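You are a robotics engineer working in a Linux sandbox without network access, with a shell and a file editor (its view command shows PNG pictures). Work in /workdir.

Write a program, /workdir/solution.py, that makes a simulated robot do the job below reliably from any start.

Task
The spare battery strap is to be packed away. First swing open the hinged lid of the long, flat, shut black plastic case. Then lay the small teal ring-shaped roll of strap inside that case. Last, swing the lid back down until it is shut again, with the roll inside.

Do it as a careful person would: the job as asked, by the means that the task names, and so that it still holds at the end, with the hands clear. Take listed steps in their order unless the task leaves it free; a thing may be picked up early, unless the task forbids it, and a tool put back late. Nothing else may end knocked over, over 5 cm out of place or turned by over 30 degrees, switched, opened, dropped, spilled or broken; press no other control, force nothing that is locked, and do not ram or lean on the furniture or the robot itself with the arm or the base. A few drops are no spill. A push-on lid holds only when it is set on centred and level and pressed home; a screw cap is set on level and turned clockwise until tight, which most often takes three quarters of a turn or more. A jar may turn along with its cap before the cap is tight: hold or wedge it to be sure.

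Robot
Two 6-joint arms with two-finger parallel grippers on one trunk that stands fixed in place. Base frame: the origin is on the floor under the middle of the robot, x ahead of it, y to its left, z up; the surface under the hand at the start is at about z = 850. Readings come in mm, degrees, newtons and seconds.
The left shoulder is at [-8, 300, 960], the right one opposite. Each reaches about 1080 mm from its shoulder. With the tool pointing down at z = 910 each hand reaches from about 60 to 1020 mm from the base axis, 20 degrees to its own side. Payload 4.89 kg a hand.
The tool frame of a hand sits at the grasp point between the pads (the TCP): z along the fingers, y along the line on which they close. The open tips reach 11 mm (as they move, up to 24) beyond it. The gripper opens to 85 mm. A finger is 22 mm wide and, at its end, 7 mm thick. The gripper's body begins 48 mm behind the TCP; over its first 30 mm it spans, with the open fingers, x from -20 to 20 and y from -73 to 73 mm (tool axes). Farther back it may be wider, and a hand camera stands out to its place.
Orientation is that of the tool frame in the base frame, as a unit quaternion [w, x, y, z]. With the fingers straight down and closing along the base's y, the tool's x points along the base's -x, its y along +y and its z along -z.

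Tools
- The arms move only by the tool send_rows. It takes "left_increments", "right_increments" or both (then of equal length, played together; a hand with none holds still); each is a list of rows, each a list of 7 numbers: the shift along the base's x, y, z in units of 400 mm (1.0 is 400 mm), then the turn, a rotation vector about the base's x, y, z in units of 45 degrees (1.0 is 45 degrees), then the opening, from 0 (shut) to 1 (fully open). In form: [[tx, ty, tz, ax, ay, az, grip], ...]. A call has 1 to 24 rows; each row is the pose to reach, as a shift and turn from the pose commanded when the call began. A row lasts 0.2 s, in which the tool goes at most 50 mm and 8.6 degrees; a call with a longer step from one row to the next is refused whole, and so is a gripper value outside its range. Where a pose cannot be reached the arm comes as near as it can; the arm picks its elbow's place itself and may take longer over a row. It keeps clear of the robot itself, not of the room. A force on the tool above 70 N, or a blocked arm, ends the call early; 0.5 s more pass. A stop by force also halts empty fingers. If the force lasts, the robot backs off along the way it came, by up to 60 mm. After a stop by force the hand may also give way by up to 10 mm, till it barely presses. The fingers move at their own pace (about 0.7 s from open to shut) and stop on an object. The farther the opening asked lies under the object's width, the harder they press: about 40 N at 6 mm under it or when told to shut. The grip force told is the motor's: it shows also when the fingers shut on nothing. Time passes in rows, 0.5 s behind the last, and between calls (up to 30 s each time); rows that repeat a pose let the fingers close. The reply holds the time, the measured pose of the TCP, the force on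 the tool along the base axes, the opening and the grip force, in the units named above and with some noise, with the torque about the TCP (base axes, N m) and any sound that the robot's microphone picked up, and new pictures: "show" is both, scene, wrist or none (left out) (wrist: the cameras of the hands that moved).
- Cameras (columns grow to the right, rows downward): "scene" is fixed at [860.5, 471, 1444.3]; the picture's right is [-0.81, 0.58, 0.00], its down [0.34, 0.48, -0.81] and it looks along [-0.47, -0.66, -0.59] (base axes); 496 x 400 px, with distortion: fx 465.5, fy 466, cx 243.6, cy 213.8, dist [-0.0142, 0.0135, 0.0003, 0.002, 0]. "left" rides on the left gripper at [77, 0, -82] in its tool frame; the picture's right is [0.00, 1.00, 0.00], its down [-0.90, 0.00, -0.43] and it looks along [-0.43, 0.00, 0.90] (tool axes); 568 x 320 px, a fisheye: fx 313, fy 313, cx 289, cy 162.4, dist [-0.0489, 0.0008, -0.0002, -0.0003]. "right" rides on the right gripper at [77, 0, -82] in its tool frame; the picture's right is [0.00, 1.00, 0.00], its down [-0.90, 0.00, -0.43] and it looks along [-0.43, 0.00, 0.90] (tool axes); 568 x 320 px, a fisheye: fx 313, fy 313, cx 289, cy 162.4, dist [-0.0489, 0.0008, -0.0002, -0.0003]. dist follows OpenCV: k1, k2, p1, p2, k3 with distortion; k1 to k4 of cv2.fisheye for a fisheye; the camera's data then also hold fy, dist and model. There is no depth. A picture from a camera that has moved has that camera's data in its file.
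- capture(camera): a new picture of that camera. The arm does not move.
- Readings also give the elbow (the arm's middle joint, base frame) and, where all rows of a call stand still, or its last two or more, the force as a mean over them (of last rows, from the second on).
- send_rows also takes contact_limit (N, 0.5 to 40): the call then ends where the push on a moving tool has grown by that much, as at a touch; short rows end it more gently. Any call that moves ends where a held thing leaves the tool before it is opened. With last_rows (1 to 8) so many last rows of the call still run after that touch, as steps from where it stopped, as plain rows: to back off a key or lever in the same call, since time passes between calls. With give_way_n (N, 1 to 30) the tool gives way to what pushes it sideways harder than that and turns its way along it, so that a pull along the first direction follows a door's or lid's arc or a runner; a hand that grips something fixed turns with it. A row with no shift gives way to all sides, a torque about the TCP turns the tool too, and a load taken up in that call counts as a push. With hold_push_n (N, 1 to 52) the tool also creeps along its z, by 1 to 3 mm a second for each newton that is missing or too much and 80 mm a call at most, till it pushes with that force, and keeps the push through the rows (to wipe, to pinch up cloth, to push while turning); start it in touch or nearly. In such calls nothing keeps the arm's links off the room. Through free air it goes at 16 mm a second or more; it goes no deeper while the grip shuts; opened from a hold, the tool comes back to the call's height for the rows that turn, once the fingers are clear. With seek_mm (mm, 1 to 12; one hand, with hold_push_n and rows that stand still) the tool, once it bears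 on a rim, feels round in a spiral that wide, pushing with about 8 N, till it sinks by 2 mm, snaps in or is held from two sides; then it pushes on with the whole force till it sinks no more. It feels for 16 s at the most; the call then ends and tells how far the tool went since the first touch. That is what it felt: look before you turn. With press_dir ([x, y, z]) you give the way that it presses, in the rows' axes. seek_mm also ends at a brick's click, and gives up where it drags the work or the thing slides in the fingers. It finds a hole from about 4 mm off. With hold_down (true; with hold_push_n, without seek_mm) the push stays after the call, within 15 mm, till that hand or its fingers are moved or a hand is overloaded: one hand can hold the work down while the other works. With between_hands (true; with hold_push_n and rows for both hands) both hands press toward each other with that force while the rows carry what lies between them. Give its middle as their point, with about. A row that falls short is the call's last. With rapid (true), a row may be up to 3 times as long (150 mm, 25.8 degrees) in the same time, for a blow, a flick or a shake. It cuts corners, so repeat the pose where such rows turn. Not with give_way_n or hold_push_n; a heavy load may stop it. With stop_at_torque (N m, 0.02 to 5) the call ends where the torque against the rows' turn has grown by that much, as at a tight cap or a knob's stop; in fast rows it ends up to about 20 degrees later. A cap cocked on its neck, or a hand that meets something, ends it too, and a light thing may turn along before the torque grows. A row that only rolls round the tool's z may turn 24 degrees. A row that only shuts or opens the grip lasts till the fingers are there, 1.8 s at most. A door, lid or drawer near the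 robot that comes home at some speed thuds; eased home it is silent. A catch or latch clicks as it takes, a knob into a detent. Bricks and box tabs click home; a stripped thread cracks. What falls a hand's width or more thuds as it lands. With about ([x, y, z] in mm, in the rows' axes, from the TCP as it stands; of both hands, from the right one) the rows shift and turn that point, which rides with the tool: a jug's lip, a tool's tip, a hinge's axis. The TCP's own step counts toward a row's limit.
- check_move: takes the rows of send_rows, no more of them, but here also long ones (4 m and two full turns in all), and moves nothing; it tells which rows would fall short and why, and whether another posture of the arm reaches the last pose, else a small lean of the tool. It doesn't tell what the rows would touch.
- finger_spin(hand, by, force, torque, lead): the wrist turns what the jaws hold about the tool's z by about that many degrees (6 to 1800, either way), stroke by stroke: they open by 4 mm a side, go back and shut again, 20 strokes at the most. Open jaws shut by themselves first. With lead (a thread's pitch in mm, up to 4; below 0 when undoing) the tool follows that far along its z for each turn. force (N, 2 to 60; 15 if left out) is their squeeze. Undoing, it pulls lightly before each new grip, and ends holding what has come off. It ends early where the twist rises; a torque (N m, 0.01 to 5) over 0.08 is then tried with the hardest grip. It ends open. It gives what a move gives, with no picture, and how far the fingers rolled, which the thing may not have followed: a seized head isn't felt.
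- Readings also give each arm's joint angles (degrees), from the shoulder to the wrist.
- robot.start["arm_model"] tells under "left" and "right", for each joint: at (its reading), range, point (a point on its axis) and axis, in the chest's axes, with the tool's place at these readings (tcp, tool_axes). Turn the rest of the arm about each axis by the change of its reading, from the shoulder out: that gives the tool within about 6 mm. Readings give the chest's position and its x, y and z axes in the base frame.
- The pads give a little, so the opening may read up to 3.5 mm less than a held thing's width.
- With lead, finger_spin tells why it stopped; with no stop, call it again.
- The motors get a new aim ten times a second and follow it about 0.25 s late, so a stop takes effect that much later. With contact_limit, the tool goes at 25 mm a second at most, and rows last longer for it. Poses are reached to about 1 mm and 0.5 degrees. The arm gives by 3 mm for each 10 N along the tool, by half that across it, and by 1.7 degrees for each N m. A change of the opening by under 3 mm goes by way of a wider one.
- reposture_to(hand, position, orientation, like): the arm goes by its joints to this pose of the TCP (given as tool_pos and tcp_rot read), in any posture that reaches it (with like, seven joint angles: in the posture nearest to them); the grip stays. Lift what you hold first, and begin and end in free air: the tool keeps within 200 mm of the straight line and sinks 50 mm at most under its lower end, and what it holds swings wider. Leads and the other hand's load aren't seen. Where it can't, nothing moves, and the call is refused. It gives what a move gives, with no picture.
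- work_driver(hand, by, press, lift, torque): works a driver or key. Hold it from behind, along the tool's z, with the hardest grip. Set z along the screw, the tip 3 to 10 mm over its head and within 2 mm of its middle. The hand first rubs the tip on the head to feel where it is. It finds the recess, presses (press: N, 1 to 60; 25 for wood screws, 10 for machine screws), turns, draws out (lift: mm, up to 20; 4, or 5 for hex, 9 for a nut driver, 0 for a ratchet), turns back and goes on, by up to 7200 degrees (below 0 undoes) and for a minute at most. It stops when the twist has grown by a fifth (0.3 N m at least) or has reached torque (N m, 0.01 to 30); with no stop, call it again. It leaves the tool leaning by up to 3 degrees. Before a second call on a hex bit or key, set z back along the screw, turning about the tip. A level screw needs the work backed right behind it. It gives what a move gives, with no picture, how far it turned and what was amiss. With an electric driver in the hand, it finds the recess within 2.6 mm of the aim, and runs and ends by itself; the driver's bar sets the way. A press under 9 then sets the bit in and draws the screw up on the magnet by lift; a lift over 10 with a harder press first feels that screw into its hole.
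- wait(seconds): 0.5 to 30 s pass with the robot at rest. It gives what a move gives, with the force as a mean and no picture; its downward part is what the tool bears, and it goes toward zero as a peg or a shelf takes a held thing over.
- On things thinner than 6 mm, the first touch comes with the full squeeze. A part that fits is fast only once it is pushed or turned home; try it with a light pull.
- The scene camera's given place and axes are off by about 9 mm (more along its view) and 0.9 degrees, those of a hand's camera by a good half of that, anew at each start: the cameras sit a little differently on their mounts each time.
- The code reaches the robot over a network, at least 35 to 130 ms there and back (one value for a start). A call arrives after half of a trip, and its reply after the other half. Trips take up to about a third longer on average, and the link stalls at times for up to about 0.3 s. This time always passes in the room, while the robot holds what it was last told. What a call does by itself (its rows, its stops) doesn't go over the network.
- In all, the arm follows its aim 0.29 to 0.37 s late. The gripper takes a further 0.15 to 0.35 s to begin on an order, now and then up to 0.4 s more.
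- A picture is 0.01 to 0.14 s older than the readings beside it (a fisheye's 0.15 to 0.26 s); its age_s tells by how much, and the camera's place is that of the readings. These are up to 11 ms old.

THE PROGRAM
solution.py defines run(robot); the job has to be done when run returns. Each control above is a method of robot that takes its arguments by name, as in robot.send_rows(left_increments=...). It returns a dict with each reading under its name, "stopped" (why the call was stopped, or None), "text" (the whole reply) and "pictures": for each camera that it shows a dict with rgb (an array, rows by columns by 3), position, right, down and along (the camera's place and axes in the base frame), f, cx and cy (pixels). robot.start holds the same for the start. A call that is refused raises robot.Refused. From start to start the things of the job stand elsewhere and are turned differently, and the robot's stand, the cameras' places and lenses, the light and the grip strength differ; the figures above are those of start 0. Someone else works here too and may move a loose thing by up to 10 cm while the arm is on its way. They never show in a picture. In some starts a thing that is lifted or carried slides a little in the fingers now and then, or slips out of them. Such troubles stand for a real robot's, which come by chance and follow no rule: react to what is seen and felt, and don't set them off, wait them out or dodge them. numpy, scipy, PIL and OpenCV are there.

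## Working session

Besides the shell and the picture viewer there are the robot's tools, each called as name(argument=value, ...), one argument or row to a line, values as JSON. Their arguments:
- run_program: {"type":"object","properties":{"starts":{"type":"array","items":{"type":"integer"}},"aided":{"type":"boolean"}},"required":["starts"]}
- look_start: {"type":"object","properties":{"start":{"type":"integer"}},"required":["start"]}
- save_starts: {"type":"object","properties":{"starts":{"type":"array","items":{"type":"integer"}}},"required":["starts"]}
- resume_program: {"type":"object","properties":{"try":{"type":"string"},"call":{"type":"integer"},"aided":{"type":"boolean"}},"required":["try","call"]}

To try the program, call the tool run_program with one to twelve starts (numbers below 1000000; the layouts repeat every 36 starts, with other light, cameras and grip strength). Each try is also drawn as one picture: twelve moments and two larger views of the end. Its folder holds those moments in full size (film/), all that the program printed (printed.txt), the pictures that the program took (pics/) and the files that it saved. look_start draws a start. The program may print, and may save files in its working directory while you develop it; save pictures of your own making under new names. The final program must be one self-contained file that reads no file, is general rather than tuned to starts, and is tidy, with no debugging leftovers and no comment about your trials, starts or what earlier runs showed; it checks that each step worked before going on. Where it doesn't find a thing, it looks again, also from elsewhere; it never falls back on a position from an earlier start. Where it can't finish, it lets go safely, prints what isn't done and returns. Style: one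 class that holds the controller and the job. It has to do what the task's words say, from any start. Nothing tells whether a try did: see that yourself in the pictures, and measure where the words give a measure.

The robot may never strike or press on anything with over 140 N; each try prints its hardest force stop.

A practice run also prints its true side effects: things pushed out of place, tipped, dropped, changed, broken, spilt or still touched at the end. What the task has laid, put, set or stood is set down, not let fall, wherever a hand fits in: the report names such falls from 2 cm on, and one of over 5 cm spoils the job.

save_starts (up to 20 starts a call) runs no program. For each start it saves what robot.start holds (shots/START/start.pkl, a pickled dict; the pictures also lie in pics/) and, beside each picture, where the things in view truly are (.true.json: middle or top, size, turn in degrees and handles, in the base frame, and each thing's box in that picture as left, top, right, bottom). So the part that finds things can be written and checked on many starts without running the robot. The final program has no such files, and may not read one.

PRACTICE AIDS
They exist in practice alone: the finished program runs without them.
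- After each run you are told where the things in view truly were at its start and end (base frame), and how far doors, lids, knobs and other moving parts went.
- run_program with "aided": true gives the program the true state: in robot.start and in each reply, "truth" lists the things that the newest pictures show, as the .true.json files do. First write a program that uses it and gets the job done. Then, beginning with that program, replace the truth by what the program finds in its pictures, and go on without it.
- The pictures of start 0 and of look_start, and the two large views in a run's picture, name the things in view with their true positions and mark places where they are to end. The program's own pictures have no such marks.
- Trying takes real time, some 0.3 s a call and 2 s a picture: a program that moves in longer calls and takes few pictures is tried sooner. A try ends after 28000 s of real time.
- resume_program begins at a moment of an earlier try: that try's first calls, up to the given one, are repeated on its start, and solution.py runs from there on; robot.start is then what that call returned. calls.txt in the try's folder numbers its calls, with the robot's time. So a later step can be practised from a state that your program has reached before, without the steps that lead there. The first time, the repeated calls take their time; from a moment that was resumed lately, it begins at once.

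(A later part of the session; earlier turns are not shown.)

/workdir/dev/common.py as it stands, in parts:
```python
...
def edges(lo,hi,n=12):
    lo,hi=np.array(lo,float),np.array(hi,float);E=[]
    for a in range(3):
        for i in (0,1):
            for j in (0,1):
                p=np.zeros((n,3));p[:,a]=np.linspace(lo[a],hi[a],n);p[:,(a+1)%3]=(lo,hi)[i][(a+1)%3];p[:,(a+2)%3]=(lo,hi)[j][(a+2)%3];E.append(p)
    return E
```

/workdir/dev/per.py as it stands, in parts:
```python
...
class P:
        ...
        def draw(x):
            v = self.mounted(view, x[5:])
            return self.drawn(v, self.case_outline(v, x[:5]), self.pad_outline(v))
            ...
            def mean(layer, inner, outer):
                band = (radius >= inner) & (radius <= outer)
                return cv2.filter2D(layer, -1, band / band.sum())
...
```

View /workdir/dev/v.png

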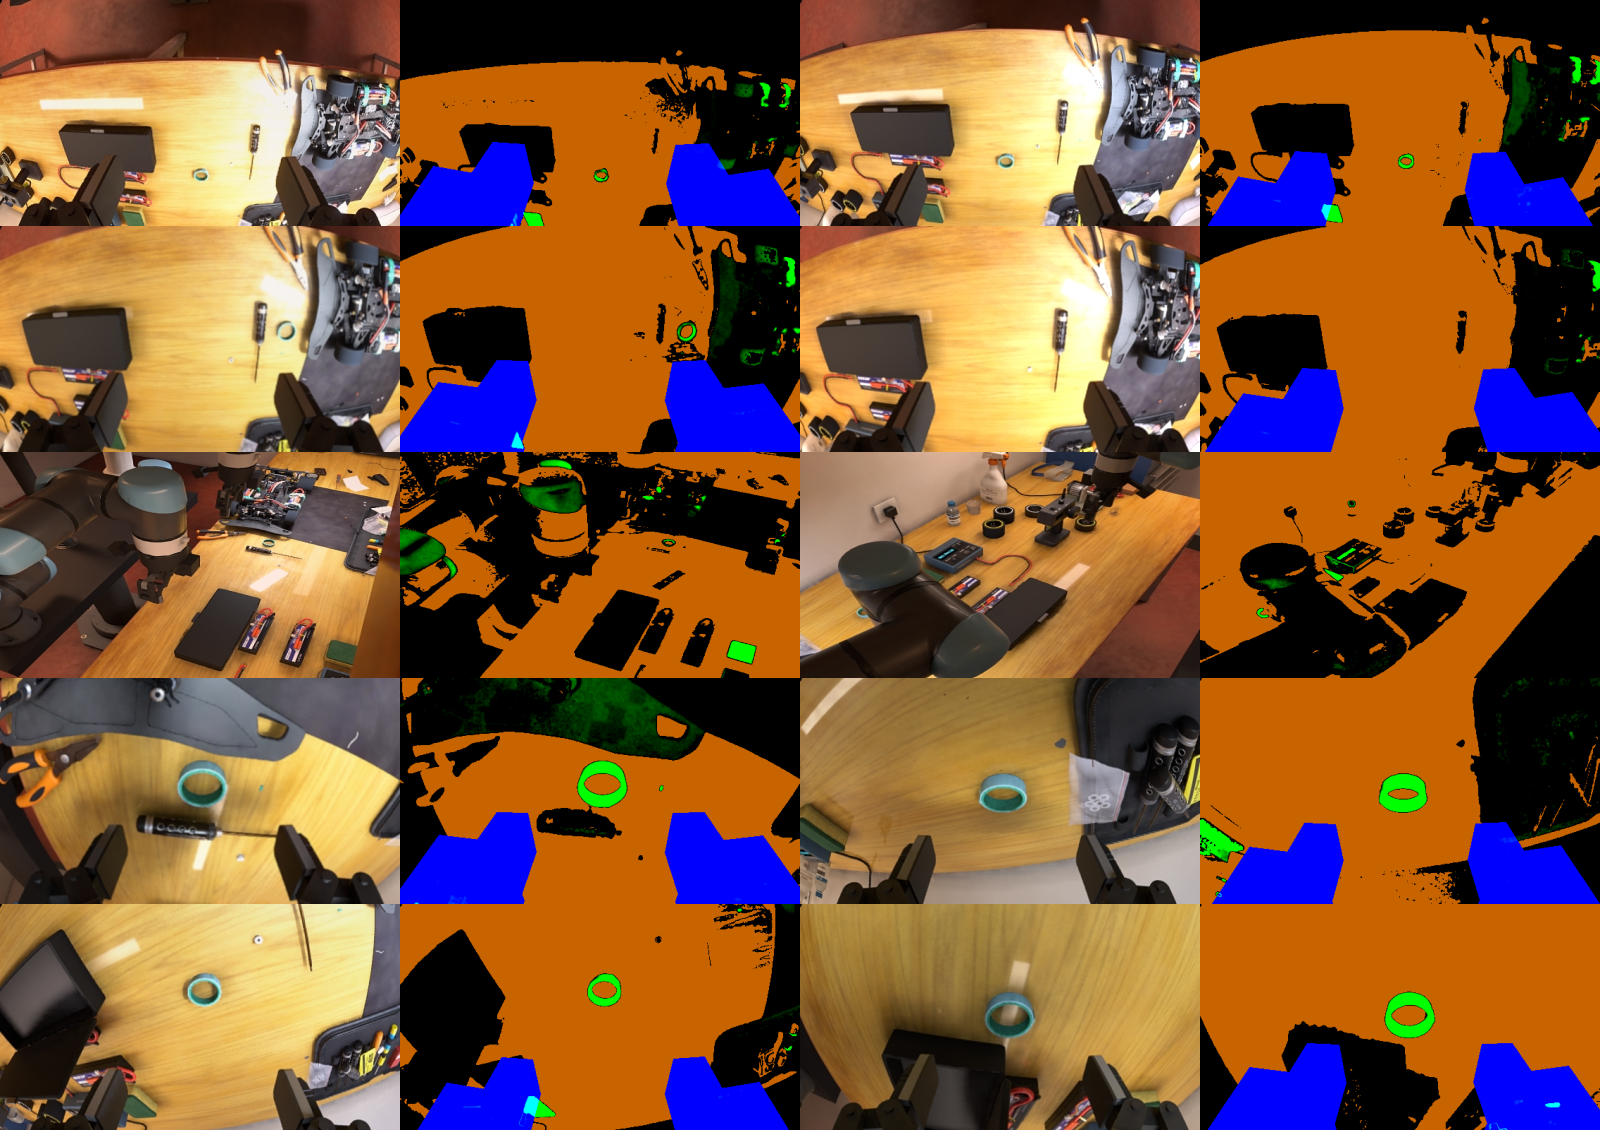

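```bash
cd /workdir && cat > dev/final.py <<'EOF'
"""Open the black case, lay the teal roll of strap inside and shut the lid again.

Lengths are in mm and angles in degrees. A pose is (position, rotation matrix), a box is
(low corner, high corner) and the state of the case is (x, y, z, yaw, lid angle).
"""
from itertools import product

import cv2
import numpy as np
from scipy.ndimage import map_coordinates
from scipy.spatial.transform import Rotation

SIDE = {"left": 1, "right": -1}
BENCH = 850.0           # rough height of the bench
WORK_AREA = (620, 0)    # middle of the part of the bench that the arms reach
LOOKOUT = (400, 200, BENCH + 270)  # where the left hand rests, mirrored for the right one
HOVER = 85              # the empty hand crosses this far above its grasp, under hanging things
CARRY = 46              # the roll travels this high, just over the wall of the case

# The case: origin on the bench under its middle, x toward the hinge, z up.
BODY = np.array([[-59, -135, 0.5], [59, 135, 34]])
HOLLOW = np.array([[-53, -128, 4], [53, 128, 34]])
WALLS = np.array([[[-59, -135, 0], [-53, 135, 34]], [[53, -135, 0], [59, 135, 34]],
                  [[-59, -135, 0], [59, -128, 34]], [[-59, 128, 0], [59, 135, 34]]])
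HINGE = np.array([59, 0, 37])
# The lid and its tab: origin on the hinge.
LID = np.array([[-117.5, -134.5, -2], [-0.5, 134.5, 3.3]])
TAB = np.array([[-127.5, -20, -2.5], [-117.5, 20, 2.5]])
LID_SHUT, LID_AJAR, LID_OPEN = 2.5, 40, 83
TAB_WIDTH, ROLL_WIDTH, ROLL_MIDDLE = 40, 38, 7

# The hand in tool axes. FINGER and FINGER_BALLS count y from the face of the pad.
FULL_WIDTH = 85
PAD_EDGES = np.array([[[-6.5, 43.2, 11], [6.5, 43.2, 11]], [[-11, 43.2, 6], [-11, 43.2, -16]],
                      [[9.4, 44.2, 9.4], [9.4, 48.2, 9.4]]])
PAD_MIDDLE = np.array([0, 46, -5])
FINGER = np.array([[[-13, -2, -30], [13, 16, 13]], [[-18, -2, -70], [18, 36, -22]]])
FINGER_BALLS = np.array([[-6, 3, 17, 5], [6, 3, 17, 5], [-6, 4, 6, 6], [6, 4, 6, 6],
                         [0, 8, -7, 12], [0, 12, -30, 20]])
HAND_BALLS = np.array([[0, -50, -50, 22], [0, 50, -50, 22], [0, 0, -68, 24], [-38, 0, -100, 22],
                       [80, 0, -101, 30]] + [[0, 0, z, 46] for z in range(-115, -280, -30)])
TIP_RADIUS = 4.5
TIP_CORNER = np.array([6.5, 0, 19.5])   # centre of a rounded corner of the shut fingertips


class StrapPacker:
    """One hand works the lid, the other one fetches the roll."""

    def __init__(self, robot):
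        self.robot = robot
        self.reading = robot.start
        self.opening = dict.fromkeys(SIDE, FULL_WIDTH)
        self.mount = dict.fromkeys((*SIDE, "scene"), np.zeros(6))
        self.mount_match = dict.fromkeys(SIDE, 0.5)
        self.brightest = {}
        self.bench_views = []
        self.opener, self.carrier = "right", "left"
        self.case = None
        self.packed = False

    # ------------------------------------------------------------------ the job

    def run(self):
        try:
            self.find_case()
            self.work()
            print("Done: the roll lies in the case and the lid is shut.")
        except (RuntimeError, self.robot.Refused) as trouble:
            left = "shutting the lid" if self.packed else "packing the roll and shutting the lid"
            print(f"Not done: {left} ({trouble}).")
            for hand in SIDE:
                try:
                    self.let_go(hand)
                except (RuntimeError, self.robot.Refused) as further:
                    print(f"The {hand} hand could not withdraw ({further}).")

    def work(self):
        """Look at the case after every step and take the step that its state calls for."""
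        if self.case[1] > 0:
            self.opener, self.carrier = "left", "right"
        self.travel(self.carrier, self.lookout(self.carrier))
        pressed_home = False
        for _ in range(14):
            view = self.inspect_case()
            lid = self.case[4]
            if lid >= LID_OPEN:
                roll = self.spot_roll(view)
                self.packed = roll is not None and self.in_case(roll)
            if pressed_home and lid < LID_SHUT:
                return
            if self.packed:
                pressed_home = self.push_lid_shut()
            elif lid < LID_AJAR:
                self.lift_lid_by_tab()
            elif lid < LID_OPEN:
                self.push_lid_open()
            else:
                self.pack_roll()
        raise RuntimeError("a step failed too often")

    def inspect_case(self):
        """Measure the case from above and return that picture."""
        for _ in range(3):
            before = self.case
            self.opening[self.opener] = FULL_WIDTH
            self.travel(self.opener, self.viewpoint(0, 10, 330))
            view = self.look(self.opener)
            if not self.track_case(view):
                self.find_case()
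            elif np.linalg.norm(self.case[:2] - before[:2]) < 40:
                return view
        raise RuntimeError("the case could not be measured")

    def lift_lid_by_tab(self):
        """Pinch the tab by its ends and swing the lid a good half of the way."""
        hand, before = self.opener, self.case
        self.travel(hand, self.tab_pose(self.case[4], (-15, 0, 45)))
        if not self.track_case(self.look(hand)) or np.abs(self.case - before).max() > 12:
            return
        lid = self.case[4]
        self.grip(hand, TAB_WIDTH + 14)
        if self.move(hand, self.tab_pose(lid, (-15, 0, 0)), self.tab_pose(lid),
                     step=5, contact_limit=4):
            self.grip(hand, TAB_WIDTH - 5)
            if self.holds(hand, TAB_WIDTH):
                self.move(hand, *[self.tab_pose(angle) for angle in np.linspace(lid, 52, 12)])
        self.grip(hand, TAB_WIDTH + 14)
        position, axes = self.pose(hand)
        self.travel(hand, (position - 35 * axes[:, 2], axes))

    def push_lid_open(self):
        """Reach under the half open lid with shut fingers and swing it upright."""
        hand, first, last = self.opener, self.case[4] - 10, 89
        self.grip(hand, 0)
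        self.travel(hand, self.push_pose(-1, min(first, 50), 170))
        if self.move(hand, self.push_pose(-1, min(first, 50), 108), step=5, contact_limit=4):
            arc = [self.push_pose(-1, angle, 108) for angle in np.linspace(first, last, 21)]
            self.move(hand, *arc, step=5, contact_limit=8)
        position, axes = self.pose(hand)
        self.travel(hand, (position - 60 * axes[:, 2], axes))

    def push_lid_shut(self):
        """Swing the lid down from behind and ease it home; tell whether it was felt to seat."""
        hand, first = self.opener, max(self.case[4], 0) + 12
        self.grip(hand, 0)
        behind = self.push_pose(1, first, 100)
        self.travel(hand, self.raised(behind, 90), self.raised(behind, 40))
        arc = [self.push_pose(1, angle, 100) for angle in np.linspace(first, 5, 20)]
        seated = False
        if self.move(hand, behind, step=5, contact_limit=5):
            self.travel(hand, *arc[:-3])
            home = self.push_pose(1, 0, 100)
            if (self.move(hand, *arc[-3:], step=3, contact_limit=8)
                    and not self.move(hand, self.raised(home, -7), step=0.5, contact_limit=7)):
                seated = abs(self.pose(hand)[0][2] - home[0][2]) < 4.5
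        self.travel(hand, self.raised(self.pose(hand), 50))
        return seated

    def pack_roll(self):
        """Fetch the roll, anew if it was moved or lost, until it is seen inside the case."""
        hand = self.carrier
        self.travel(self.opener, self.viewpoint(45 * SIDE[hand], 20, 480))
        for _ in range(10):
            roll = self.find_roll()
            if roll is None or self.in_case(roll):
                self.rest(hand)
                return
            tilt = self.pick_roll(roll)
            if tilt is not None:
                self.lay_roll(tilt)
            self.let_go(hand)
        raise RuntimeError("the roll could not be brought into the case")

    def pick_roll(self, roll):
        """Grip the roll across its outside and lift it; return the hand's tilt if it is held."""
        hand = self.carrier
        self.cross(hand, self.raised(self.grasp_pose(roll, *self.choose_grasp(roll)), HOVER))
        seen = self.spot_roll(self.look(hand))
        if seen is None or np.linalg.norm(seen - roll) > 40:
            return None
        yaw, tilt = self.choose_grasp(seen)
        grasp = self.grasp_pose(seen, yaw, tilt)
        self.opening[hand] = ROLL_WIDTH + 20
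        self.cross(hand, self.raised(grasp, HOVER))
        if abs(self.touch_down(hand, self.raised(grasp, -4))) > 6:
            return None
        self.travel(hand, self.raised(self.pose(hand), 5))
        between = self.spot_roll(self.look(hand))
        if between is None or np.linalg.norm(between - seen) > 7:
            return None
        self.grip(hand, 0)
        if self.holds(hand, ROLL_WIDTH):
            self.move(hand, self.raised(self.pose(hand), CARRY), step=12)
        return tilt if self.holds(hand, ROLL_WIDTH) else None

    def lay_roll(self, tilt):
        """Carry the held roll over the wall and lower it until it rests on the case's floor."""
        hand = self.carrier
        self.track_case(self.look(self.opener))
        origin, axes, _ = self.parts(self.case)[0]
        floor = HOLLOW[0, 2]
        spots = [origin + axes @ [x, 50 * SIDE[hand], floor + ROLL_MIDDLE]
                 for x in range(-15, 16, 5)]
        goal = max((self.grasp_pose(spot, self.case[3], tilt) for spot in spots),
                   key=lambda pose: self.clearance([pose, self.raised(pose, CARRY)]))
        route = self.route(hand, self.raised(goal, CARRY - floor))
        if self.holds(hand, ROLL_WIDTH) and self.move(hand, *route, step=22):
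            if self.holds(hand, ROLL_WIDTH):
                self.touch_down(hand, goal)
            self.grip(hand, ROLL_WIDTH + 20)

    def let_go(self, hand):
        """Set down the roll if it is still held, open the fingers and rise clear."""
        if self.opening[hand] == FULL_WIDTH:
            return
        if hand == self.carrier and self.holds(hand, ROLL_WIDTH):
            self.move(hand, self.raised(self.pose(hand), -CARRY - 5), step=2, contact_limit=3)
        self.grip(hand, ROLL_WIDTH + 20)
        pose = self.pose(hand)
        self.travel(hand, self.raised(pose, max(self.cruise_height() - pose[0][2], 10)))
        self.grip(hand, FULL_WIDTH)

    # ------------------------------------------------------------------ poses and ways

    @staticmethod
    def turn(axis, angle):
        return Rotation.from_euler(axis, angle, degrees=True).as_matrix()

    @staticmethod
    def raised(pose, height):
        return pose[0] + [0, 0, height], pose[1]

    def hand_axes(self, yaw, tilt):
        """Fingers down, leaning ahead by tilt and closing level, across the heading yaw."""
        return self.turn("z", yaw) @ self.turn("y", 180 - tilt)

    def parts(self, case):
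        """Body, lid and tab as (origin, axes, box)."""
        origin, axes = np.array(case[:3]), self.turn("z", case[3])
        hinge, swung = origin + axes @ HINGE, axes @ self.turn("y", case[4])
        return [(origin, axes, BODY), (hinge, swung, LID), (hinge, swung, TAB)]

    def in_case(self, points):
        local = (points - self.case[:3]) @ self.turn("z", self.case[3])
        return np.all(np.abs(local[..., :2]) < HOLLOW[1, :2] - 8, axis=-1)

    def cruise_height(self):
        return self.case[2] + HOVER + 25

    def lookout(self, hand, inward=10):
        side = SIDE[hand]
        return np.multiply(LOOKOUT, [1, side, 1]), self.hand_axes(-side * inward, 15)

    def viewpoint(self, yaw, tilt, distance):
        """The pose that aims the hand's camera at the case from that distance."""
        origin, axes, _ = self.parts(self.case)[0]
        tool = self.hand_axes(self.case[3] + yaw, tilt)
        sight = np.array([77, 0, -82]) + distance * np.array([-0.43, 0, 0.9])
        return origin + axes @ [40, 0, 60] - tool @ sight, tool

    def tab_pose(self, angle, offset=(0, 0, 0)):
        """The pose with the leading corners of the pads beside the tab, at that lid angle."""
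        hinge, swung, _ = self.parts([*self.case[:4], angle])[2]
        tool = swung @ self.hand_axes(0, 40)
        return hinge + swung @ np.add([-120.5, 0, 0], offset) - tool @ [-11, 0, 22], tool

    def push_pose(self, face, angle, radius):
        """The pose with the shut fingertips on the lid's outer (1) or inner (-1) face."""
        hinge, swung, _ = self.parts([*self.case[:4], angle])[1]
        tool = self.hand_axes(self.case[3], 0 if face > 0 else 45)
        centre = [-radius, 0, LID[int(face > 0), 2] + face * TIP_RADIUS]
        return hinge + swung @ centre - tool @ (TIP_CORNER * [face, 1, 1]), tool

    def grasp_pose(self, roll, yaw, tilt):
        """The pose with the lowest part of the pads beside the middle of the roll."""
        tool = self.hand_axes(yaw, tilt)
        return roll - tool @ [8 * np.sin(np.radians(tilt)), 0, 18], tool

    @staticmethod
    def hand_balls(poses):
        """Centres and radii of balls that fill the hand, opened round the roll, at the poses."""
        finger = FINGER_BALLS + [0, ROLL_WIDTH / 2 + 10, 0, 0]
        balls = np.vstack([finger, finger * [1, -1, 1, 1], HAND_BALLS])
        return np.array([position + balls[:, :3] @ axes.T for position, axes in poses]), balls[:, 3]

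    def clearance(self, poses):
        """The least gap between hand and case over the poses; the lid gets extra room."""
        centres, radii = self.hand_balls(poses)
        body, *lid = self.parts(self.case)
        solids = [(*body[:2], wall, 0) for wall in WALLS] + [(*part, 10) for part in lid]
        gaps = []
        for origin, axes, box, extra in solids:
            local = (centres - origin) @ axes
            gaps.append(np.linalg.norm(local - np.clip(local, *box), axis=-1) - radii - extra)
        return np.min(gaps)

    def clutter(self, pose):
        """How much of the lower hand lies where no picture has seen through to bare bench."""
        centres, radii = self.hand_balls([pose])
        around = np.array([[1, 0, 0], [-1, 0, 0], [0, 1, 0], [0, -1, 0], [0, 0, -0.6]])
        points = (centres[0] + around[:, None] * (radii[:, None] + 3)).reshape(-1, 3)
        free = np.max([self.sample(view["bare"] + view["teal"], self.project(view, points))
                       for view in self.bench_views], axis=0)
        lowness = np.clip(1 - (points[:, 2] - self.case[2]) / 130, 0, 1)
        return np.sum((free < 0.5) * lowness ** 2)

    def choose_grasp(self, roll):
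        """The reachable yaw and tilt that keep the hand best clear of the case and all else."""
        hand, costs = self.carrier, {}
        for yaw, tilt in product(range(-90, 91, 15), (10, 20, 30, 40)):
            pose = self.grasp_pose(roll, yaw, tilt)
            gap = self.clearance([self.raised(pose, up) for up in (0, CARRY, HOVER)])
            change = np.linalg.norm(self.twist(self.pose(hand), pose))
            costs[yaw, tilt] = (self.clutter(pose) + 2 * max(12 - gap, 0)
                                + (tilt / 15) ** 2 + change / 40)
        for choice in sorted(costs, key=costs.get):
            pose = self.grasp_pose(roll, *choice)
            rows = self.rows(hand, [self.raised(pose, HOVER), self.raised(pose, -8)])
            if not self.robot.check_move(**rows).get(f"{hand} hand would fall short"):
                return choice
        raise RuntimeError("the roll is out of reach")

    def route(self, hand, goal):
        """Stops on a way to the goal: straight, or round the end of the case if need be."""
        start = self.pose(hand)
        aside = SIDE[hand] * self.turn("z", self.case[3])[:, 1]
        routes = [[goal]]
        for lane in (240, 280):
            routes.append([(position + aside * max(lane - (position - self.case[:3]) @ aside, 0),
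                            axes) for position, axes in (start, goal)] + [goal])
        return max(routes, key=lambda stops: min(self.clearance(self.path(start, stops, 10)), 10) // 2)

    # ------------------------------------------------------------------ motion

    def pose(self, hand):
        w, x, y, z = self.reading[f"{hand}_tcp_rot"]
        position = np.array(self.reading[f"{hand}_tool_pos"], float)
        return position, Rotation.from_quat([x, y, z, w]).as_matrix()

    @staticmethod
    def twist(start, goal):
        return Rotation.from_matrix(goal[1] @ start[1].T).as_rotvec(degrees=True)

    def path(self, start, stops, step):
        """Poses along straight lines through the stops, one for each row."""
        poses = []
        for goal in stops:
            shift, twist = goal[0] - start[0], self.twist(start, goal)
            count = int(max(np.linalg.norm(shift) / step, np.linalg.norm(twist) / 7)) + 1
            for part in np.arange(1, count + 1) / count:
                turned = Rotation.from_rotvec(part * twist, degrees=True).as_matrix()
                poses.append((start[0] + part * shift, turned @ start[1]))
            start = goal
        return poses

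    def rows(self, hand, poses):
        start, grip = self.pose(hand), self.opening[hand] / FULL_WIDTH
        rows = [[*(pose[0] - start[0]) / 400, *self.twist(start, pose) / 45, grip] for pose in poses]
        return {f"{hand}_increments": np.array(rows).tolist()}

    def move(self, hand, *stops, step=28, **options):
        """Go through the stops and settle; tell whether the hand got there without a stop."""
        poses = self.path(self.pose(hand), stops, step) + [stops[-1]] * 2
        for first in range(0, len(poses), 24):
            rows = self.rows(hand, poses[first:first + 24])
            self.reading = self.robot.send_rows(**rows, **options)
            if self.reading["stopped"]:
                return False
        return True

    def travel(self, hand, *stops):
        """Move through free air, where nothing should stop the hand."""
        if not self.move(hand, *stops):
            raise RuntimeError(f"the {hand} arm was stopped: {self.reading['stopped']}")

    def cross(self, hand, goal):
        """Cross the bench low, so that the arm stays under whatever hangs over it."""
        pose = self.pose(hand)
        excess = pose[0][2] - self.cruise_height()
        if excess > 20:
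            self.travel(hand, self.raised(pose, -excess))
        self.travel(hand, *self.route(hand, goal))

    def rest(self, hand, inward=10):
        """Draw the hand back to its lookout and rise only there."""
        goal = self.lookout(hand, inward)
        rise = goal[0][2] - self.pose(hand)[0][2]
        if rise > 100 and self.case is not None:
            self.cross(hand, self.raised(goal, -rise))
        self.travel(hand, goal)

    def touch_down(self, hand, expected):
        """Lower the hand until it touches; return how far above the expected pose that was."""
        if self.move(hand, self.raised(expected, 6), step=5, contact_limit=3):
            self.move(hand, self.raised(expected, -7), step=1.2, contact_limit=3)
        return self.pose(hand)[0][2] - expected[0][2]

    def grip(self, hand, width):
        self.opening[hand] = width
        self.reading = self.robot.send_rows(**self.rows(hand, [self.pose(hand)]))

    def holds(self, hand, width):
        return abs(self.reading[f"{hand}_grip_width"] - width) < 3.8

    # ------------------------------------------------------------------ finding things

    def look_around(self, hand):
        """Pictures from where the hands are, then from the hand's lookout, then from afar."""
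        for camera in sorted(SIDE, key=lambda name: name != hand):
            yield self.look(camera)
        for inward in (10, 50, -25):
            self.rest(hand, inward)
            yield self.look(hand)
        yield self.look("scene")

    def find_case(self):
        """Search the whole bench for the case, which lies with its tab toward the robot."""
        lids = [0] if self.case is None else range(0, 91, 30)
        guesses = [np.array([WORK_AREA[0] + x, WORK_AREA[1] + y, BENCH, 0, 0])
                   for x, y in product((-220, 0, 220), range(-440, 441, 220))]
        for view in self.look_around(self.opener):
            case, match = self.search_case(view, guesses, range(-75, 76, 15), lids)
            if match > 0.65:
                self.case = case
                return
        raise RuntimeError("the case is nowhere to be seen")

    def track_case(self, view):
        """Measure the case anew near its last place; tell whether the picture shows it."""
        last = np.array([*self.case[:2], BENCH, *self.case[3:]])
        found = self.search_case(view, [last], range(-30, 31, 15), range(0, 91, 10))
        case, match = max(self.fit_case(view, last), found, key=lambda fitted: fitted[1])
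        if match > 0.55:
            self.case = case
        return match > 0.55

    def find_roll(self):
        for view in self.look_around(self.carrier):
            roll = self.spot_roll(view)
            if roll is not None:
                return roll
        return None

    def spot_roll(self, view):
        """The middle of a teal ring of the roll's size on bare bench or in the case, or None."""
        centre, height = WORK_AREA, self.case[2] + ROLL_MIDDLE
        for span, step in ((650, 2.5), (50, 1.0)):
            grid = np.arange(-span, span + 0.1, step)
            points = np.dstack(np.broadcast_arrays(centre[0] + grid[:, None], centre[1] + grid, height))
            pixels = self.project(view, points)
            teal = cv2.GaussianBlur(self.sample(view["teal"], pixels), (0, 0), 2 / step)
            bare = self.ring_mean(self.sample(view["bare"], pixels, 1.0), step, 27, 35)
            score = (self.ring_mean(teal, step, 15.5, 19.5) - self.ring_mean(teal, step, 27, 35)
                     - 0.5 * self.ring_mean(teal, step, 0, 6))
            score *= np.clip(0.5 + 1.5 * bare + self.in_case(points), 0, 1)
            centre = points.reshape(-1, 3)[score.argmax()]
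        return centre if score.max() > 0.45 else None

    @staticmethod
    def ring_mean(layer, step, inner, outer):
        grid = np.arange(-35, 35.1, step)
        radius = np.hypot(grid[:, None], grid)
        band = (radius >= inner) & (radius <= outer)
        return cv2.filter2D(layer, -1, band / band.sum())

    def search_case(self, view, guesses, yaws, lids):
        """Slide the case's outline over the picture, coarse to fine, then fit it to the edges."""
        trials = [np.array([*guess[:3], guess[3] + yaw, lid])
                  for guess, yaw, lid in product(guesses, yaws, lids)]
        for span, step, finer in ((120, 20, 8), (24, 8, 3), (9, 3, 0)):
            grid = np.arange(-span, span + 1, step)
            shifts = np.array(list(product(grid, grid, [0])))
            scores = np.array([self.contrast(view, self.case_outline(view, trial, 16), shifts,
                                             (0.6 * step, 1.5 * step)) for trial in trials])
            which, where = np.unravel_index(scores.argmax(), scores.shape)
            best = trials[which] + [*shifts[where], 0, 0]
            near = np.arange(-2, 3) * finer
            angles = np.unique(np.clip(best[4] + near, min(lids), max(lids)))
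            trials = [np.array([*best[:3], best[3] + 0.6 * yaw, lid])
                      for yaw, lid in product(near, angles)]
        return self.fit_case(view, best)

    def fit_case(self, view, guess):
        return self.fit(view["light"], lambda case: self.drawn(view, self.case_outline(view, case)),
                        guess, (30, 30, 2, 10, 10), (10, 5, 3, 2))

    def case_outline(self, view, case, step=6):
        """Points on the long edges of the case, their normals, and which are on its silhouette."""
        parts, found = self.parts(case), []
        for (origin, axes, box), axis, i, j in product(parts, (0, 1), (0, 1), (0, 1)):
            corner = np.zeros(3)
            corner[[axis - 2, axis - 1]] = box[i, axis - 2], box[j, axis - 1]
            along = np.arange(box[0, axis] + 9, box[1, axis] - 8, step)
            points = origin + axes @ corner + np.outer(along, axes[:, axis])
            middle = origin + axes @ box.mean(0)
            found.append([points, self.outward(view, points, axes[:, axis], middle)])
        points, normals = np.concatenate(found, axis=1)
        inner = [self.covered(view, points + gap * normals, parts) for gap in (0.3, 2)]
        return points, normals, ~np.any(inner, axis=0)

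    def pad_outline(self, view, tool):
        """The same for the pads of the fully open fingers."""
        found = []
        for edge, side in product(PAD_EDGES, (1, -1)):
            first, last, middle = tool[0] + np.vstack([edge, PAD_MIDDLE]) * [1, side, 1] @ tool[1].T
            points = np.linspace(first, last, 8)
            found.append([points, self.outward(view, points, last - first, middle)])
        points, normals = np.concatenate(found, axis=1)
        return points, normals, np.ones(len(points), bool)

    # ------------------------------------------------------------------ pictures

    def look(self, camera):
        """Take a picture and ready it for measuring, with the hand's own fingers blanked."""
        picture = self.robot.capture(camera=camera)["pictures"][camera]
        if self.opening.get(camera) == FULL_WIDTH:
            self.calibrate(camera, picture)
        view = self.mounted({**picture, **self.layers(picture["rgb"])}, self.mount[camera])
        if camera in SIDE:
            position, axes = self.pose(camera)
            fingers = np.zeros(view["light"].shape, np.uint8)
            for box, side in product(FINGER + [0, self.opening[camera] / 2, 0], (1, -1)):
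                corners = position + np.array(list(product(*box.T))) * [1, side, 1] @ axes.T
                cv2.fillConvexPoly(fingers, cv2.convexHull(np.int32(self.project(view, corners))), 1)
            view["light"][fingers > 0] = view["dark"][fingers > 0] = np.nan
            view["bare"][fingers > 0] = 0
            self.bench_views.append(view)
        return view

    def calibrate(self, hand, picture):
        """Find how the hand's camera sits on its mount from where the open pads appear.

        The brightest of all its pictures so far shows the pads free of dark things behind them.
        """
        rgb = picture["rgb"]
        self.brightest[hand] = np.maximum(self.brightest.get(hand, rgb), rgb)
        shifts = np.array(list(product(np.arange(-15, 15.1), repeat=3)))
        for image in (self.brightest[hand], rgb):
            if self.mount_match[hand] > 0.95:
                return
            view = self.mounted({**picture, **self.layers(image)}, np.zeros(6))
            pads = self.pad_outline(view, self.pose(hand))
            shift = shifts[self.contrast(view, pads, -shifts @ view["axes"], (1,)).argmax()]
            mount, match = self.fit(view["light"], lambda m: self.drawn(self.mounted(view, m), pads),
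                                    [*shift, 0, 0, 0], (4, 4, 4, 0.35, 0.35, 0.35), (4, 3, 2))
            if match > self.mount_match[hand]:
                self.mount[hand], self.mount_match[hand] = mount, match

    @staticmethod
    def mounted(view, mount):
        """The view with its camera shifted and turned on the mount."""
        axes = np.array([view["right"], view["down"], view["along"]], float)
        turned = Rotation.from_rotvec(mount[3:], degrees=True).as_matrix()
        return dict(view, eye=view["position"] + mount[:3] @ axes, axes=turned @ axes)

    @staticmethod
    def layers(rgb):
        """How light, dark, teal and like the bare bench each pixel is."""
        rgb = cv2.GaussianBlur(np.float32(rgb), (0, 0), 0.6)
        red, green, blue = cv2.split(rgb)
        hue, saturation, _ = cv2.split(cv2.cvtColor(rgb, cv2.COLOR_RGB2HSV))
        light = np.sqrt((red + green) / 2 + 10)
        light /= np.percentile(light, 80)
        greenish = np.clip(((green - red) / (green + red + 20) - 0.01) / 0.08, 0, 1)
        wood = (np.abs(hue - np.median(hue[light > 0.85])) < 14) & (saturation > 0.12)
        glare = np.minimum(red, green) > 240
        return {"light": light, "dark": np.clip((0.82 - light) / 0.2, 0, 1),
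                "teal": greenish * (blue > 0.55 * green) * (blue < 1.2 * green),
                "bare": np.float32((light > 0.6) & (wood | glare))}

    @staticmethod
    def project(view, points):
        local = (points - view["eye"]) @ view["axes"].T
        radius = np.hypot(local[..., 0], local[..., 1]) + 1e-9
        spread, terms = np.arctan2(radius, local[..., 2]), list(view["dist"])
        if view["model"] != "fisheye":
            spread, terms = np.tan(np.minimum(spread, 1.0)), terms[:2]
        scale = spread * np.polyval(terms[::-1] + [1], spread ** 2) / radius
        return local[..., :2] * scale[..., None] * [view["f"], view["fy"]] + [view["cx"], view["cy"]]

    @staticmethod
    def sample(layer, pixels, outside=0.0):
        return map_coordinates(layer, [pixels[..., 1], pixels[..., 0]], order=1, cval=outside)

    @staticmethod
    def outward(view, points, tangent, middle):
        """Directions across an edge and across the line of sight, away from the solid's middle."""
        normals = np.cross(tangent, points - view["eye"])
        sides = np.where(np.sum((points - middle) * normals, axis=1) < 0, -1, 1)
        return normals * (sides / np.linalg.norm(normals, axis=1))[:, None]

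    @staticmethod
    def covered(view, points, solids):
        """Which lines of sight through the points meet one of the solids."""
        hit = np.zeros(len(points), bool)
        for origin, axes, box in solids:
            rays = (points - view["eye"]) @ axes + 1e-9
            reach = (box[:, None] - (view["eye"] - origin) @ axes) / rays
            hit |= np.maximum(reach.min(0).max(1), 0) < reach.max(0).min(1)
        return hit

    def drawn(self, view, outline):
        """An outline in pixels."""
        points, normals, seen = outline
        pixels = self.project(view, points)
        across = self.project(view, points + normals) - pixels
        return pixels, across / (np.linalg.norm(across, axis=1)[:, None] + 1e-9), seen

    def contrast(self, view, outline, shifts, gaps):
        """For each shift of the outline, how much darker the picture is inside it than outside."""
        points, normals, seen = outline
        score = np.zeros(len(shifts))
        for gap in gaps:
            bands = [(points + way * normals)[seen] + shifts[:, None] for way in (-gap, gap)]
            inner, outer = self.sample(view["dark"], self.project(view, np.array(bands)), np.nan)
            score += np.nan_to_num(inner - outer).sum(1) / max(seen.sum(), 1)
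        return score

    def fit(self, light, draw, guess, spread, reaches):
        """Adjust the guess until draw(guess) lies on dark-to-light edges.

        Returns it with the share of the outline that met an edge. A last, hidden value
        takes up how far blur and exposure shift all edges alike.
        """
        prior, stiffness = np.append(guess, 0.0), np.append(spread, 1.0) ** -2
        values = prior
        for reach in reaches:
            pixels, across, seen = draw(values[:-1])
            steps = np.arange(-reach, reach + 0.1, 0.25)
            probes = np.add.outer([-2.5, -1, 1], steps)[..., None, None] * across + pixels
            deep, inner, outer = self.sample(light, probes, np.nan)
            rise = (outer - inner) * (deep < 0.8) * (1 - 0.3 * (steps[:, None] / reach) ** 2)
            seen = seen & np.isfinite(rise[len(steps) // 2])
            rise = np.nan_to_num(rise)
            offset = steps[rise.argmax(0)]
            good = seen & (rise.max(0) > 0.04) & (np.abs(offset) < reach)
            slopes = [np.sum((draw(values[:-1] + nudge)[0] - pixels) * across, axis=1) / 0.01
                      for nudge in 0.01 * np.eye(len(guess))]
            slopes = np.column_stack(slopes + [np.ones(len(pixels))])[good]
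            miss = offset[good] - values[-1]
            for _ in range(4):
                trusted = slopes.T / (1 + (4 * miss / reach) ** 2)
                change = np.linalg.solve(trusted @ slopes + np.diag(stiffness),
                                         trusted @ miss + stiffness * (prior - values))
                values, miss = values + change, miss - slopes @ change
        return values[:-1], np.sum(np.abs(miss) < 1) / max(seen.sum(), 60)


def run(robot):
    StrapPacker(robot).run()
EOF
cat > dev/debug_tail.py <<'EOF'


np.set_printoptions(precision=1, suppress=True, linewidth=200)
def _wrap(name, show):
    f = getattr(StrapPacker, name)
    def g(self, *a, **k):
        if show is None: print('>>', name, 't', self.reading['clock'])
        r = f(self, *a, **k)
        if show is not None:
            s = show(self, r, *a, **k)
            if s: print('  ', name, s)
        return r
    setattr(StrapPacker, name, g)
for _n in ('lift_lid_by_tab', 'push_lid_open', 'push_lid_shut', 'pick_roll', 'lay_roll', 'find_case', 'topple_roll'):
    if hasattr(StrapPacker, _n): _wrap(_n, None)
_wrap('fit_case', lambda s, r, *a: f'{r[0]} q={r[1]:.2f}')
_wrap('calibrate', lambda s, r, h, p: f'{h} {s.mount[h]} {s.mount_match[h]:.2f}' if s.__dict__.setdefault('_m', {}).get(h) != s._m.setdefault((h, 0), 0) + s.mount_match[h] and not s._m.update({h: s.mount_match[h]}) else '')
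_wrap('spot_roll', lambda s, r, *a: f'{r}')
_wrap('choose_grasp', lambda s, r, roll: f'{r} clutter {s.clutter(s.grasp_pose(roll, *r)):.1f} gap {s.clearance([s.grasp_pose(roll, *r)]):.0f}')
_wrap('touch_down', lambda s, r, h, e: f'{r:.1f} at {s.pose(h)[0]}')
_wrap('route', lambda s, r, h, g: f'{len(r)} gap {s.clearance(s.path(s.pose(h), r, 10)):.0f}')
_wrap('grip', lambda s, r, h, w: f"{h} {w} -> {s.reading[h + '_grip_width']} {s.reading[h + '_grasp_force']}N {s.reading.get('heard') or ''} {s.reading['stopped'] or ''}")
def _mv(s, r, h, *stops, **k):
    e = np.linalg.norm(s.pose(h)[0] - stops[-1][0]); F = np.array(s.reading[h + '_wrist_force'])
    if not r or e > 1.5 or np.linalg.norm(F) > 3 or s.reading.get('heard'):
        return f"{h} {s.pose(h)[0]} err {e:.1f} F {F} w {s.reading[h + '_grip_width']} {s.reading.get('heard') or ''} {(s.reading['stopped'] or '')[:110]}"
_wrap('move', _mv)
def run(robot):
    StrapPacker(robot).run()
    print(' ' * 3000)
EOF
cat > dev/mk.sh <<'EOF'
cd /workdir; if [ "$1" = final ]; then cp dev/final.py solution.py; else cat dev/final.py dev/debug_tail.py > solution.py; fi; python3 -c "import solution"; rm -rf __pycache__
EOF
bash dev/mk.sh; awk 'length>100' dev/final.py | wc -l
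```

```text
6
```

run_program(
  starts=[36,42],
)

```text
start 36: the program ran to its end; ended at 183 s after 100 calls; force stops 0; side effects: none; picture: runs/009_start36/film.png
truly, at the start (base frame, mm): battery case lid middle [618.0, -175.0, 888.0], turned to -0.0 degrees (shut 0.0, open 92.0); hook and loop roll middle [708.0, 82.0, 856.0], turned -74.0 degrees; battery case top [619.0, -175.0, 854.0], turned -90.0 degrees; battery case middle [619.0, -175.0, 867.0], turned -90.0 degrees; pack C connector middle [706.0, -161.0, 879.0], turned to -0.0 degrees (shut 0.0, open 40.0); transmitter power switch middle [757.0, -533.0, 1042.0], slid to 0.0 (shut 0.0, open 8.0); pliers handle middle [439.0, 242.0, 858.0], turned to 0.0 degrees (shut 0.0, open 32.0); pliers middle [446.0, 273.0, 857.0], turned -153.0 degrees; battery pack middle [706.0, -147.0, 869.0], turned -90.0 degrees; charging lead plug middle [715.0, -273.0, 853.0], turned 0.0 degrees; body clip middle [481.0, 354.0, 914.0], turned -65.0 degrees
truly, at the end (base frame, mm): battery case lid middle [646.0, -176.0, 935.0], turned to 52.4 degrees (shut 0.0, open 92.0); hook and loop roll middle [708.0, 82.0, 856.0], turned -74.0 degrees; battery case top [623.0, -176.0, 854.0], turned -90.0 degrees; battery case middle [623.0, -176.0, 867.0], turned -90.0 degrees; pack C connector middle [706.0, -161.0, 879.0], turned to -0.0 degrees (shut 0.0, open 40.0); battery pack middle [706.0, -147.0, 869.0], turned -90.0 degrees; charging lead plug middle [715.0, -273.0, 853.0], turned 0.0 degrees; pliers handle middle [439.0, 242.0, 858.0], turned to 0.0 degrees (shut 0.0, open 32.0); pliers middle [446.0, 273.0, 857.0], turned -153.0 degrees; front wheel middle [428.0, 403.0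, 896.0], turned -86.0 degrees; pack D connector middle [806.0, -161.0, 879.0], turned to -0.0 degrees (shut 0.0, open 40.0); battery pack middle [806.0, -147.0, 869.0], turned -90.0 degrees; hex driver middle [639.0, 217.0, 859.0], turned 1.0 degrees; black charging lead middle [776.0, -359.0, 854.0]; red charging lead middle [773.0, -365.0, 853.0]; red battery lead middle [444.0, 479.0, 908.0]
truly, parts that move: battery case lid turns from 0 (shut) to 92 (open) degrees: -0 at the start, -0 to 52.5 on the way, 52.4 at the end; pack C connector turns from 0 (shut) to 40 (open) degrees: -0 at the start, -0 to -0 on the way, -0 at the end; transmitter power switch slides from 0 (shut) to 8 (open) mm: 0 at the start, 0 to 0 on the way, 0 at the end; pliers handle turns from 0 (shut) to 32 (open) degrees: 0 at the start, 0 to 0 on the way, 0 at the end; right body post turns from -90 (shut) to 90 (open) degrees: -0 at the start, -0 to -0 on the way, -0 at the end; left body post turns from -90 (shut) to 90 (open) degrees: -0 at the start, -0 to -0 on the way, -0 at the end; left steering knuckle turns from -14 (shut) to 14 (open) degrees: 0 at the start, 0 to 0 on the way, 0 at the end; pack A connector turns from 0 (shut) to 40 (open) degrees: -0 at the start, -0 to -0 on the way, -0 at the end

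start 42: the program ran to its end; ended at 123 s after 64 calls; force stops 0; side effects: none; picture: runs/009_start42/film.png
truly, at the start (base frame, mm): battery case lid middle [569.0, -225.0, 888.0], turned to -0.0 degrees (shut 0.0, open 92.0); hook and loop roll middle [627.0, -49.0, 856.0], turned 67.0 degrees; battery case top [569.0, -225.0, 854.0], turned -90.0 degrees; pliers handle middle [389.0, 192.0, 858.0], turned to 0.0 degrees (shut 0.0, open 32.0); transmitter power switch middle [707.0, -583.0, 1042.0], slid to 0.0 (shut 0.0, open 8.0); body clip middle [431.0, 304.0, 914.0], turned -65.0 degrees; pliers middle [396.0, 223.0, 857.0], turned -153.0 degrees; right body post middle [435.0, 305.0, 909.0], turned to -0.0 degrees (shut -90.0, open 90.0); battery case middle [569.0, -225.0, 867.0], turned -90.0 degrees; hex driver middle [589.0, 167.0, 859.0], turned 1.0 degrees; steering trim knob middle [707.0, -632.0, 1043.0], turned to -0.0 degrees (shut -90.0, open 90.0); left body post middle [526.0, 309.0, 909.0], turned to -0.0 degrees (shut -90.0, open 90.0); steering wheel middle [666.0, -644.0, 1002.0], turned to 0.0 degrees (shut 0.0, open 35.0); pack C connector middle [656.0, -211.0, 879.0], turned to -0.0 degrees (shut 0.0, open 40.0); charging lead plug middle [665.0, -323.0, 853.0], turned 0.0 degrees; front wheel middle [378.0, 353.0, 896.0], turned -86.0 degrees
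truly, at the end (base frame, mm): battery case lid middle [593.0, -226.0, 935.0], turned to 52.4 degrees (shut 0.0, open 92.0); hook and loop roll middle [627.0, -49.0, 856.0], turned 67.0 degrees; battery case top [570.0, -226.0, 854.0], turned -90.0 degrees; battery case middle [570.0, -226.0, 867.0], turned -90.0 degrees; pack C connector middle [656.0, -211.0, 879.0], turned to -0.0 degrees (shut 0.0, open 40.0); battery pack middle [656.0, -197.0, 869.0], turned -90.0 degrees; charging lead plug middle [665.0, -323.0, 853.0], turned 0.0 degrees; pliers handle middle [389.0, 192.0, 858.0], turned to 0.0 degrees (shut 0.0, open 32.0); pliers middle [396.0, 223.0, 857.0], turned -153.0 degrees; front wheel middle [378.0, 353.0, 896.0], turned -86.0 degrees; pack D connector middle [756.0, -211.0, 879.0], turned to -0.0 degrees (shut 0.0, open 40.0); battery pack middle [756.0, -197.0, 869.0], turned -90.0 degrees; hex driver middle [589.0, 167.0, 859.0], turned 1.0 degrees; red battery lead middle [394.0, 429.0, 908.0]; black charging lead middle [726.0, -408.0, 854.0]; red charging lead middle [723.0, -415.0, 853.0]
truly, parts that move: battery case lid turns from 0 (shut) to 92 (open) degrees: -0 at the start, -0 to 52.5 on the way, 52.4 at the end; pliers handle turns from 0 (shut) to 32 (open) degrees: 0 at the start, 0 to 0 on the way, 0 at the end; transmitter power switch slides from 0 (shut) to 8 (open) mm: 0 at the start, 0 to 0 on the way, 0 at the end; right body post turns from -90 (shut) to 90 (open) degrees: -0 at the start, -0 to -0 on the way, -0 at the end; steering trim knob turns from -90 (shut) to 90 (open) degrees: -0 at the start, -0 to -0 on the way, -0 at the end; left body post turns from -90 (shut) to 90 (open) degrees: -0 at the start, -0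 to -0 on the way, -0 at the end; steering wheel turns from 0 (shut) to 35 (open) degrees: 0 at the start, 0 to 0 on the way, 0 at the end; pack C connector turns from 0 (shut) to 40 (open) degrees: -0 at the start, -0 to -0 on the way, -0 at the end
```

```bash
cd /workdir && head -50 runs/009_start36/printed.txt | cut -c1-200; grep -v fit_case runs/009_start42/printed.txt | cut -c1-220 | tail -32
```

```text
>> find_case t 0.0
   calibrate right [-0.8 -6.9  5.1  0.  -0.1 -0.5] 0.67
   fit_case [ 619.3 -174.9  850.2    0.1   -1.1] q=0.89
   move right [ 560.6 -174.4 1110.5] err 2.7 F [ 0.8  0.6 -0.8] w 85.2  
   calibrate right [-0.5 -6.7  5.3  0.  -0.1 -0.4] 0.73
   fit_case [ 619.5 -174.9  849.7    0.2   -1.3] q=0.86
   fit_case [ 619.5 -174.9  849.5    0.2   -1.2] q=0.86
>> lift_lid_by_tab t 6.5
   move right [ 517.6 -176.5  939. ] err 2.4 F [ 0.5 -1.   0.1] w 85.2  
   fit_case [ 612.7 -176.3  850.7   -3.    -0.6] q=0.54
   fit_case [ 619.8 -175.7  849.8    0.3   -0. ] q=0.74
   grip right 54 -> 53.8 0.1N  
   move right [ 533.8 -174.7  894.7] err 3.0 F [0.4 0.4 0.5] w 53.8  
   grip right 35 -> 39.8 22.8N  
   move right [ 599.7 -176.5 1006.8] err 1.9 F [-1.5 -0.4 -0.1] w 39.8  
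   grip right 54 -> 53.8 0.0N  
   move right [ 559.4 -177.4 1111.1] err 1.8 F [-1.2 -0.1  0.7] w 85.3  
   fit_case [ 626.5 -176.3  845.     0.3   -6.5] q=0.79
   fit_case [ 626.6 -176.6  844.8    0.3   -6.6] q=0.72
>> lift_lid_by_tab t 26.9
   fit_case [ 620.7 -176.8  849.9    0.7    3.6] q=0.53
   fit_case [ 613.3 -177.7  849.3    0.2  -10.2] q=0.59
   move right [ 551.5 -177.6 1111.8] err 2.1 F [ 0.2 -0.4 -1.2] w 85.3  
   fit_case [ 623.3 -176.2  848.     0.5   -3.1] q=0.86
   fit_case [ 620.1 -176.2  848.4   -1.6  -13.8] q=0.88
>> lift_lid_by_tab t 34.2
   move right [ 512.1 -174.9  899. ] err 2.6 F [-0.4  0.   1. ] w 85.3  
   fit_case [646.9 -70.  850.1 -43.8   6. ] q=0.25
   fit_case [ 623.9 -169.8  849.2    0.6  -36. ] q=0.31
   move right [ 560.7 -172.3 1109.6] err 3.0 F [ 0.3  0.2 -0.5] w 85.3  
   fit_case [ 626.2 -176.5  845.1    0.3   -2.7] q=0.65
   fit_case [ 626.5 -176.6  845.4    0.3   -8.8] q=0.70
>> lift_lid_by_tab t 42.4
   move right [ 519.7 -179.6  912.9] err 2.8 F [-0.4 -0.7 -1. ] w 85.3  
   fit_case [ 636.7 -178.3  844.     0.7    2.9] q=0.60
   fit_case [ 624.8 -177.6  849.     0.7  -11.6] q=0.65
   grip right 54 -> 54.6 0.1N  
   move right [ 526.2 -178.3  871.4] err 16.2 F [0.9 0.3 0.4] w 54.6  stopped in row 11 (right hand): the force on the tool changed by as much as was asked; the commanded pose now 
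   grip right 54 -> 54.6 0.0N  
   fit_case [ 626.3 -176.2  845.1    0.3   -6.2] q=0.85
   fit_case [ 626.2 -176.3  845.3    0.3   -6.9] q=0.84
>> lift_lid_by_tab t 57.2
   move right [ 523.6 -175.8  920.8] err 2.0 F [-0.4  0.2  0.7] w 85.2  
   fit_case [ 623.4 -177.3  849.4    0.6    7.7] q=0.57
   fit_case [ 613.3 -177.6  849.4    0.1  -12.8] q=0.59
   move right [ 549.8 -177.  1107.4] err 3.4 F [-0.3 -0.2 -0.3] w 85.2  
   fit_case [ 626.3 -176.4  845.2    0.4   -5.5] q=0.87
   fit_case [ 624.9 -176.4  846.7    0.3   -5.9] q=0.89
>> lift_lid_by_tab t 65.0
   move right [ 523.2 -177.6  921.9] err 2.3 F [-0.1  0.4 -0.3] w 85.2  
>> find_case t 0.0
   calibrate right [ 3.3  1.3 -1.1  0.  -0.  -0.2] 0.52
   move left [ 398.8  199.4 1120.7] err 1.5 F [-0.6  0.  -1.2] w 85.3  
   calibrate right [ 3.3  1.6 -1.4  0.  -0.   0.1] 0.80
>> lift_lid_by_tab t 6.5
   move right [ 468.4 -227.5  941.6] err 1.9 F [ 0.5 -0.2  0.2] w 85.2  
   grip right 54 -> 54.2 0.1N  
   grip right 35 -> 40.2 15.3N  
   move right [ 549.1 -226.3 1006.4] err 2.1 F [-2.6  0.7  2. ] w 40.2  
   grip right 54 -> 53.5 0.1N  
>> lift_lid_by_tab t 26.5
>> lift_lid_by_tab t 34.3
>> lift_lid_by_tab t 42.0
   move right [ 468.5 -227.5  920.3] err 1.5 F [0.4 0.7 0. ] w 85.1  
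   move right [ 508.8 -227.5 1111.3] err 1.7 F [ 1.1 -0.4 -0.2] w 85.1  
>> lift_lid_by_tab t 49.8
>> lift_lid_by_tab t 57.5
>> lift_lid_by_tab t 65.2
   move right [ 511.1 -227.6 1110. ] err 1.5 F [ 0.5 -0.6 -0.1] w 85.1  
>> lift_lid_by_tab t 73.0
>> lift_lid_by_tab t 80.6
>> lift_lid_by_tab t 87.8
   move right [ 467.3 -229.2  924.2] err 2.0 F [-0.7  0.4 -0.3] w 85.1  
>> lift_lid_by_tab t 95.5
>> lift_lid_by_tab t 103.3
>> lift_lid_by_tab t 111.0
>> lift_lid_by_tab t 118.6
Not done: packing the roll and shutting the lid (a step failed too often).
                                                                                                                                                                                                                            
```

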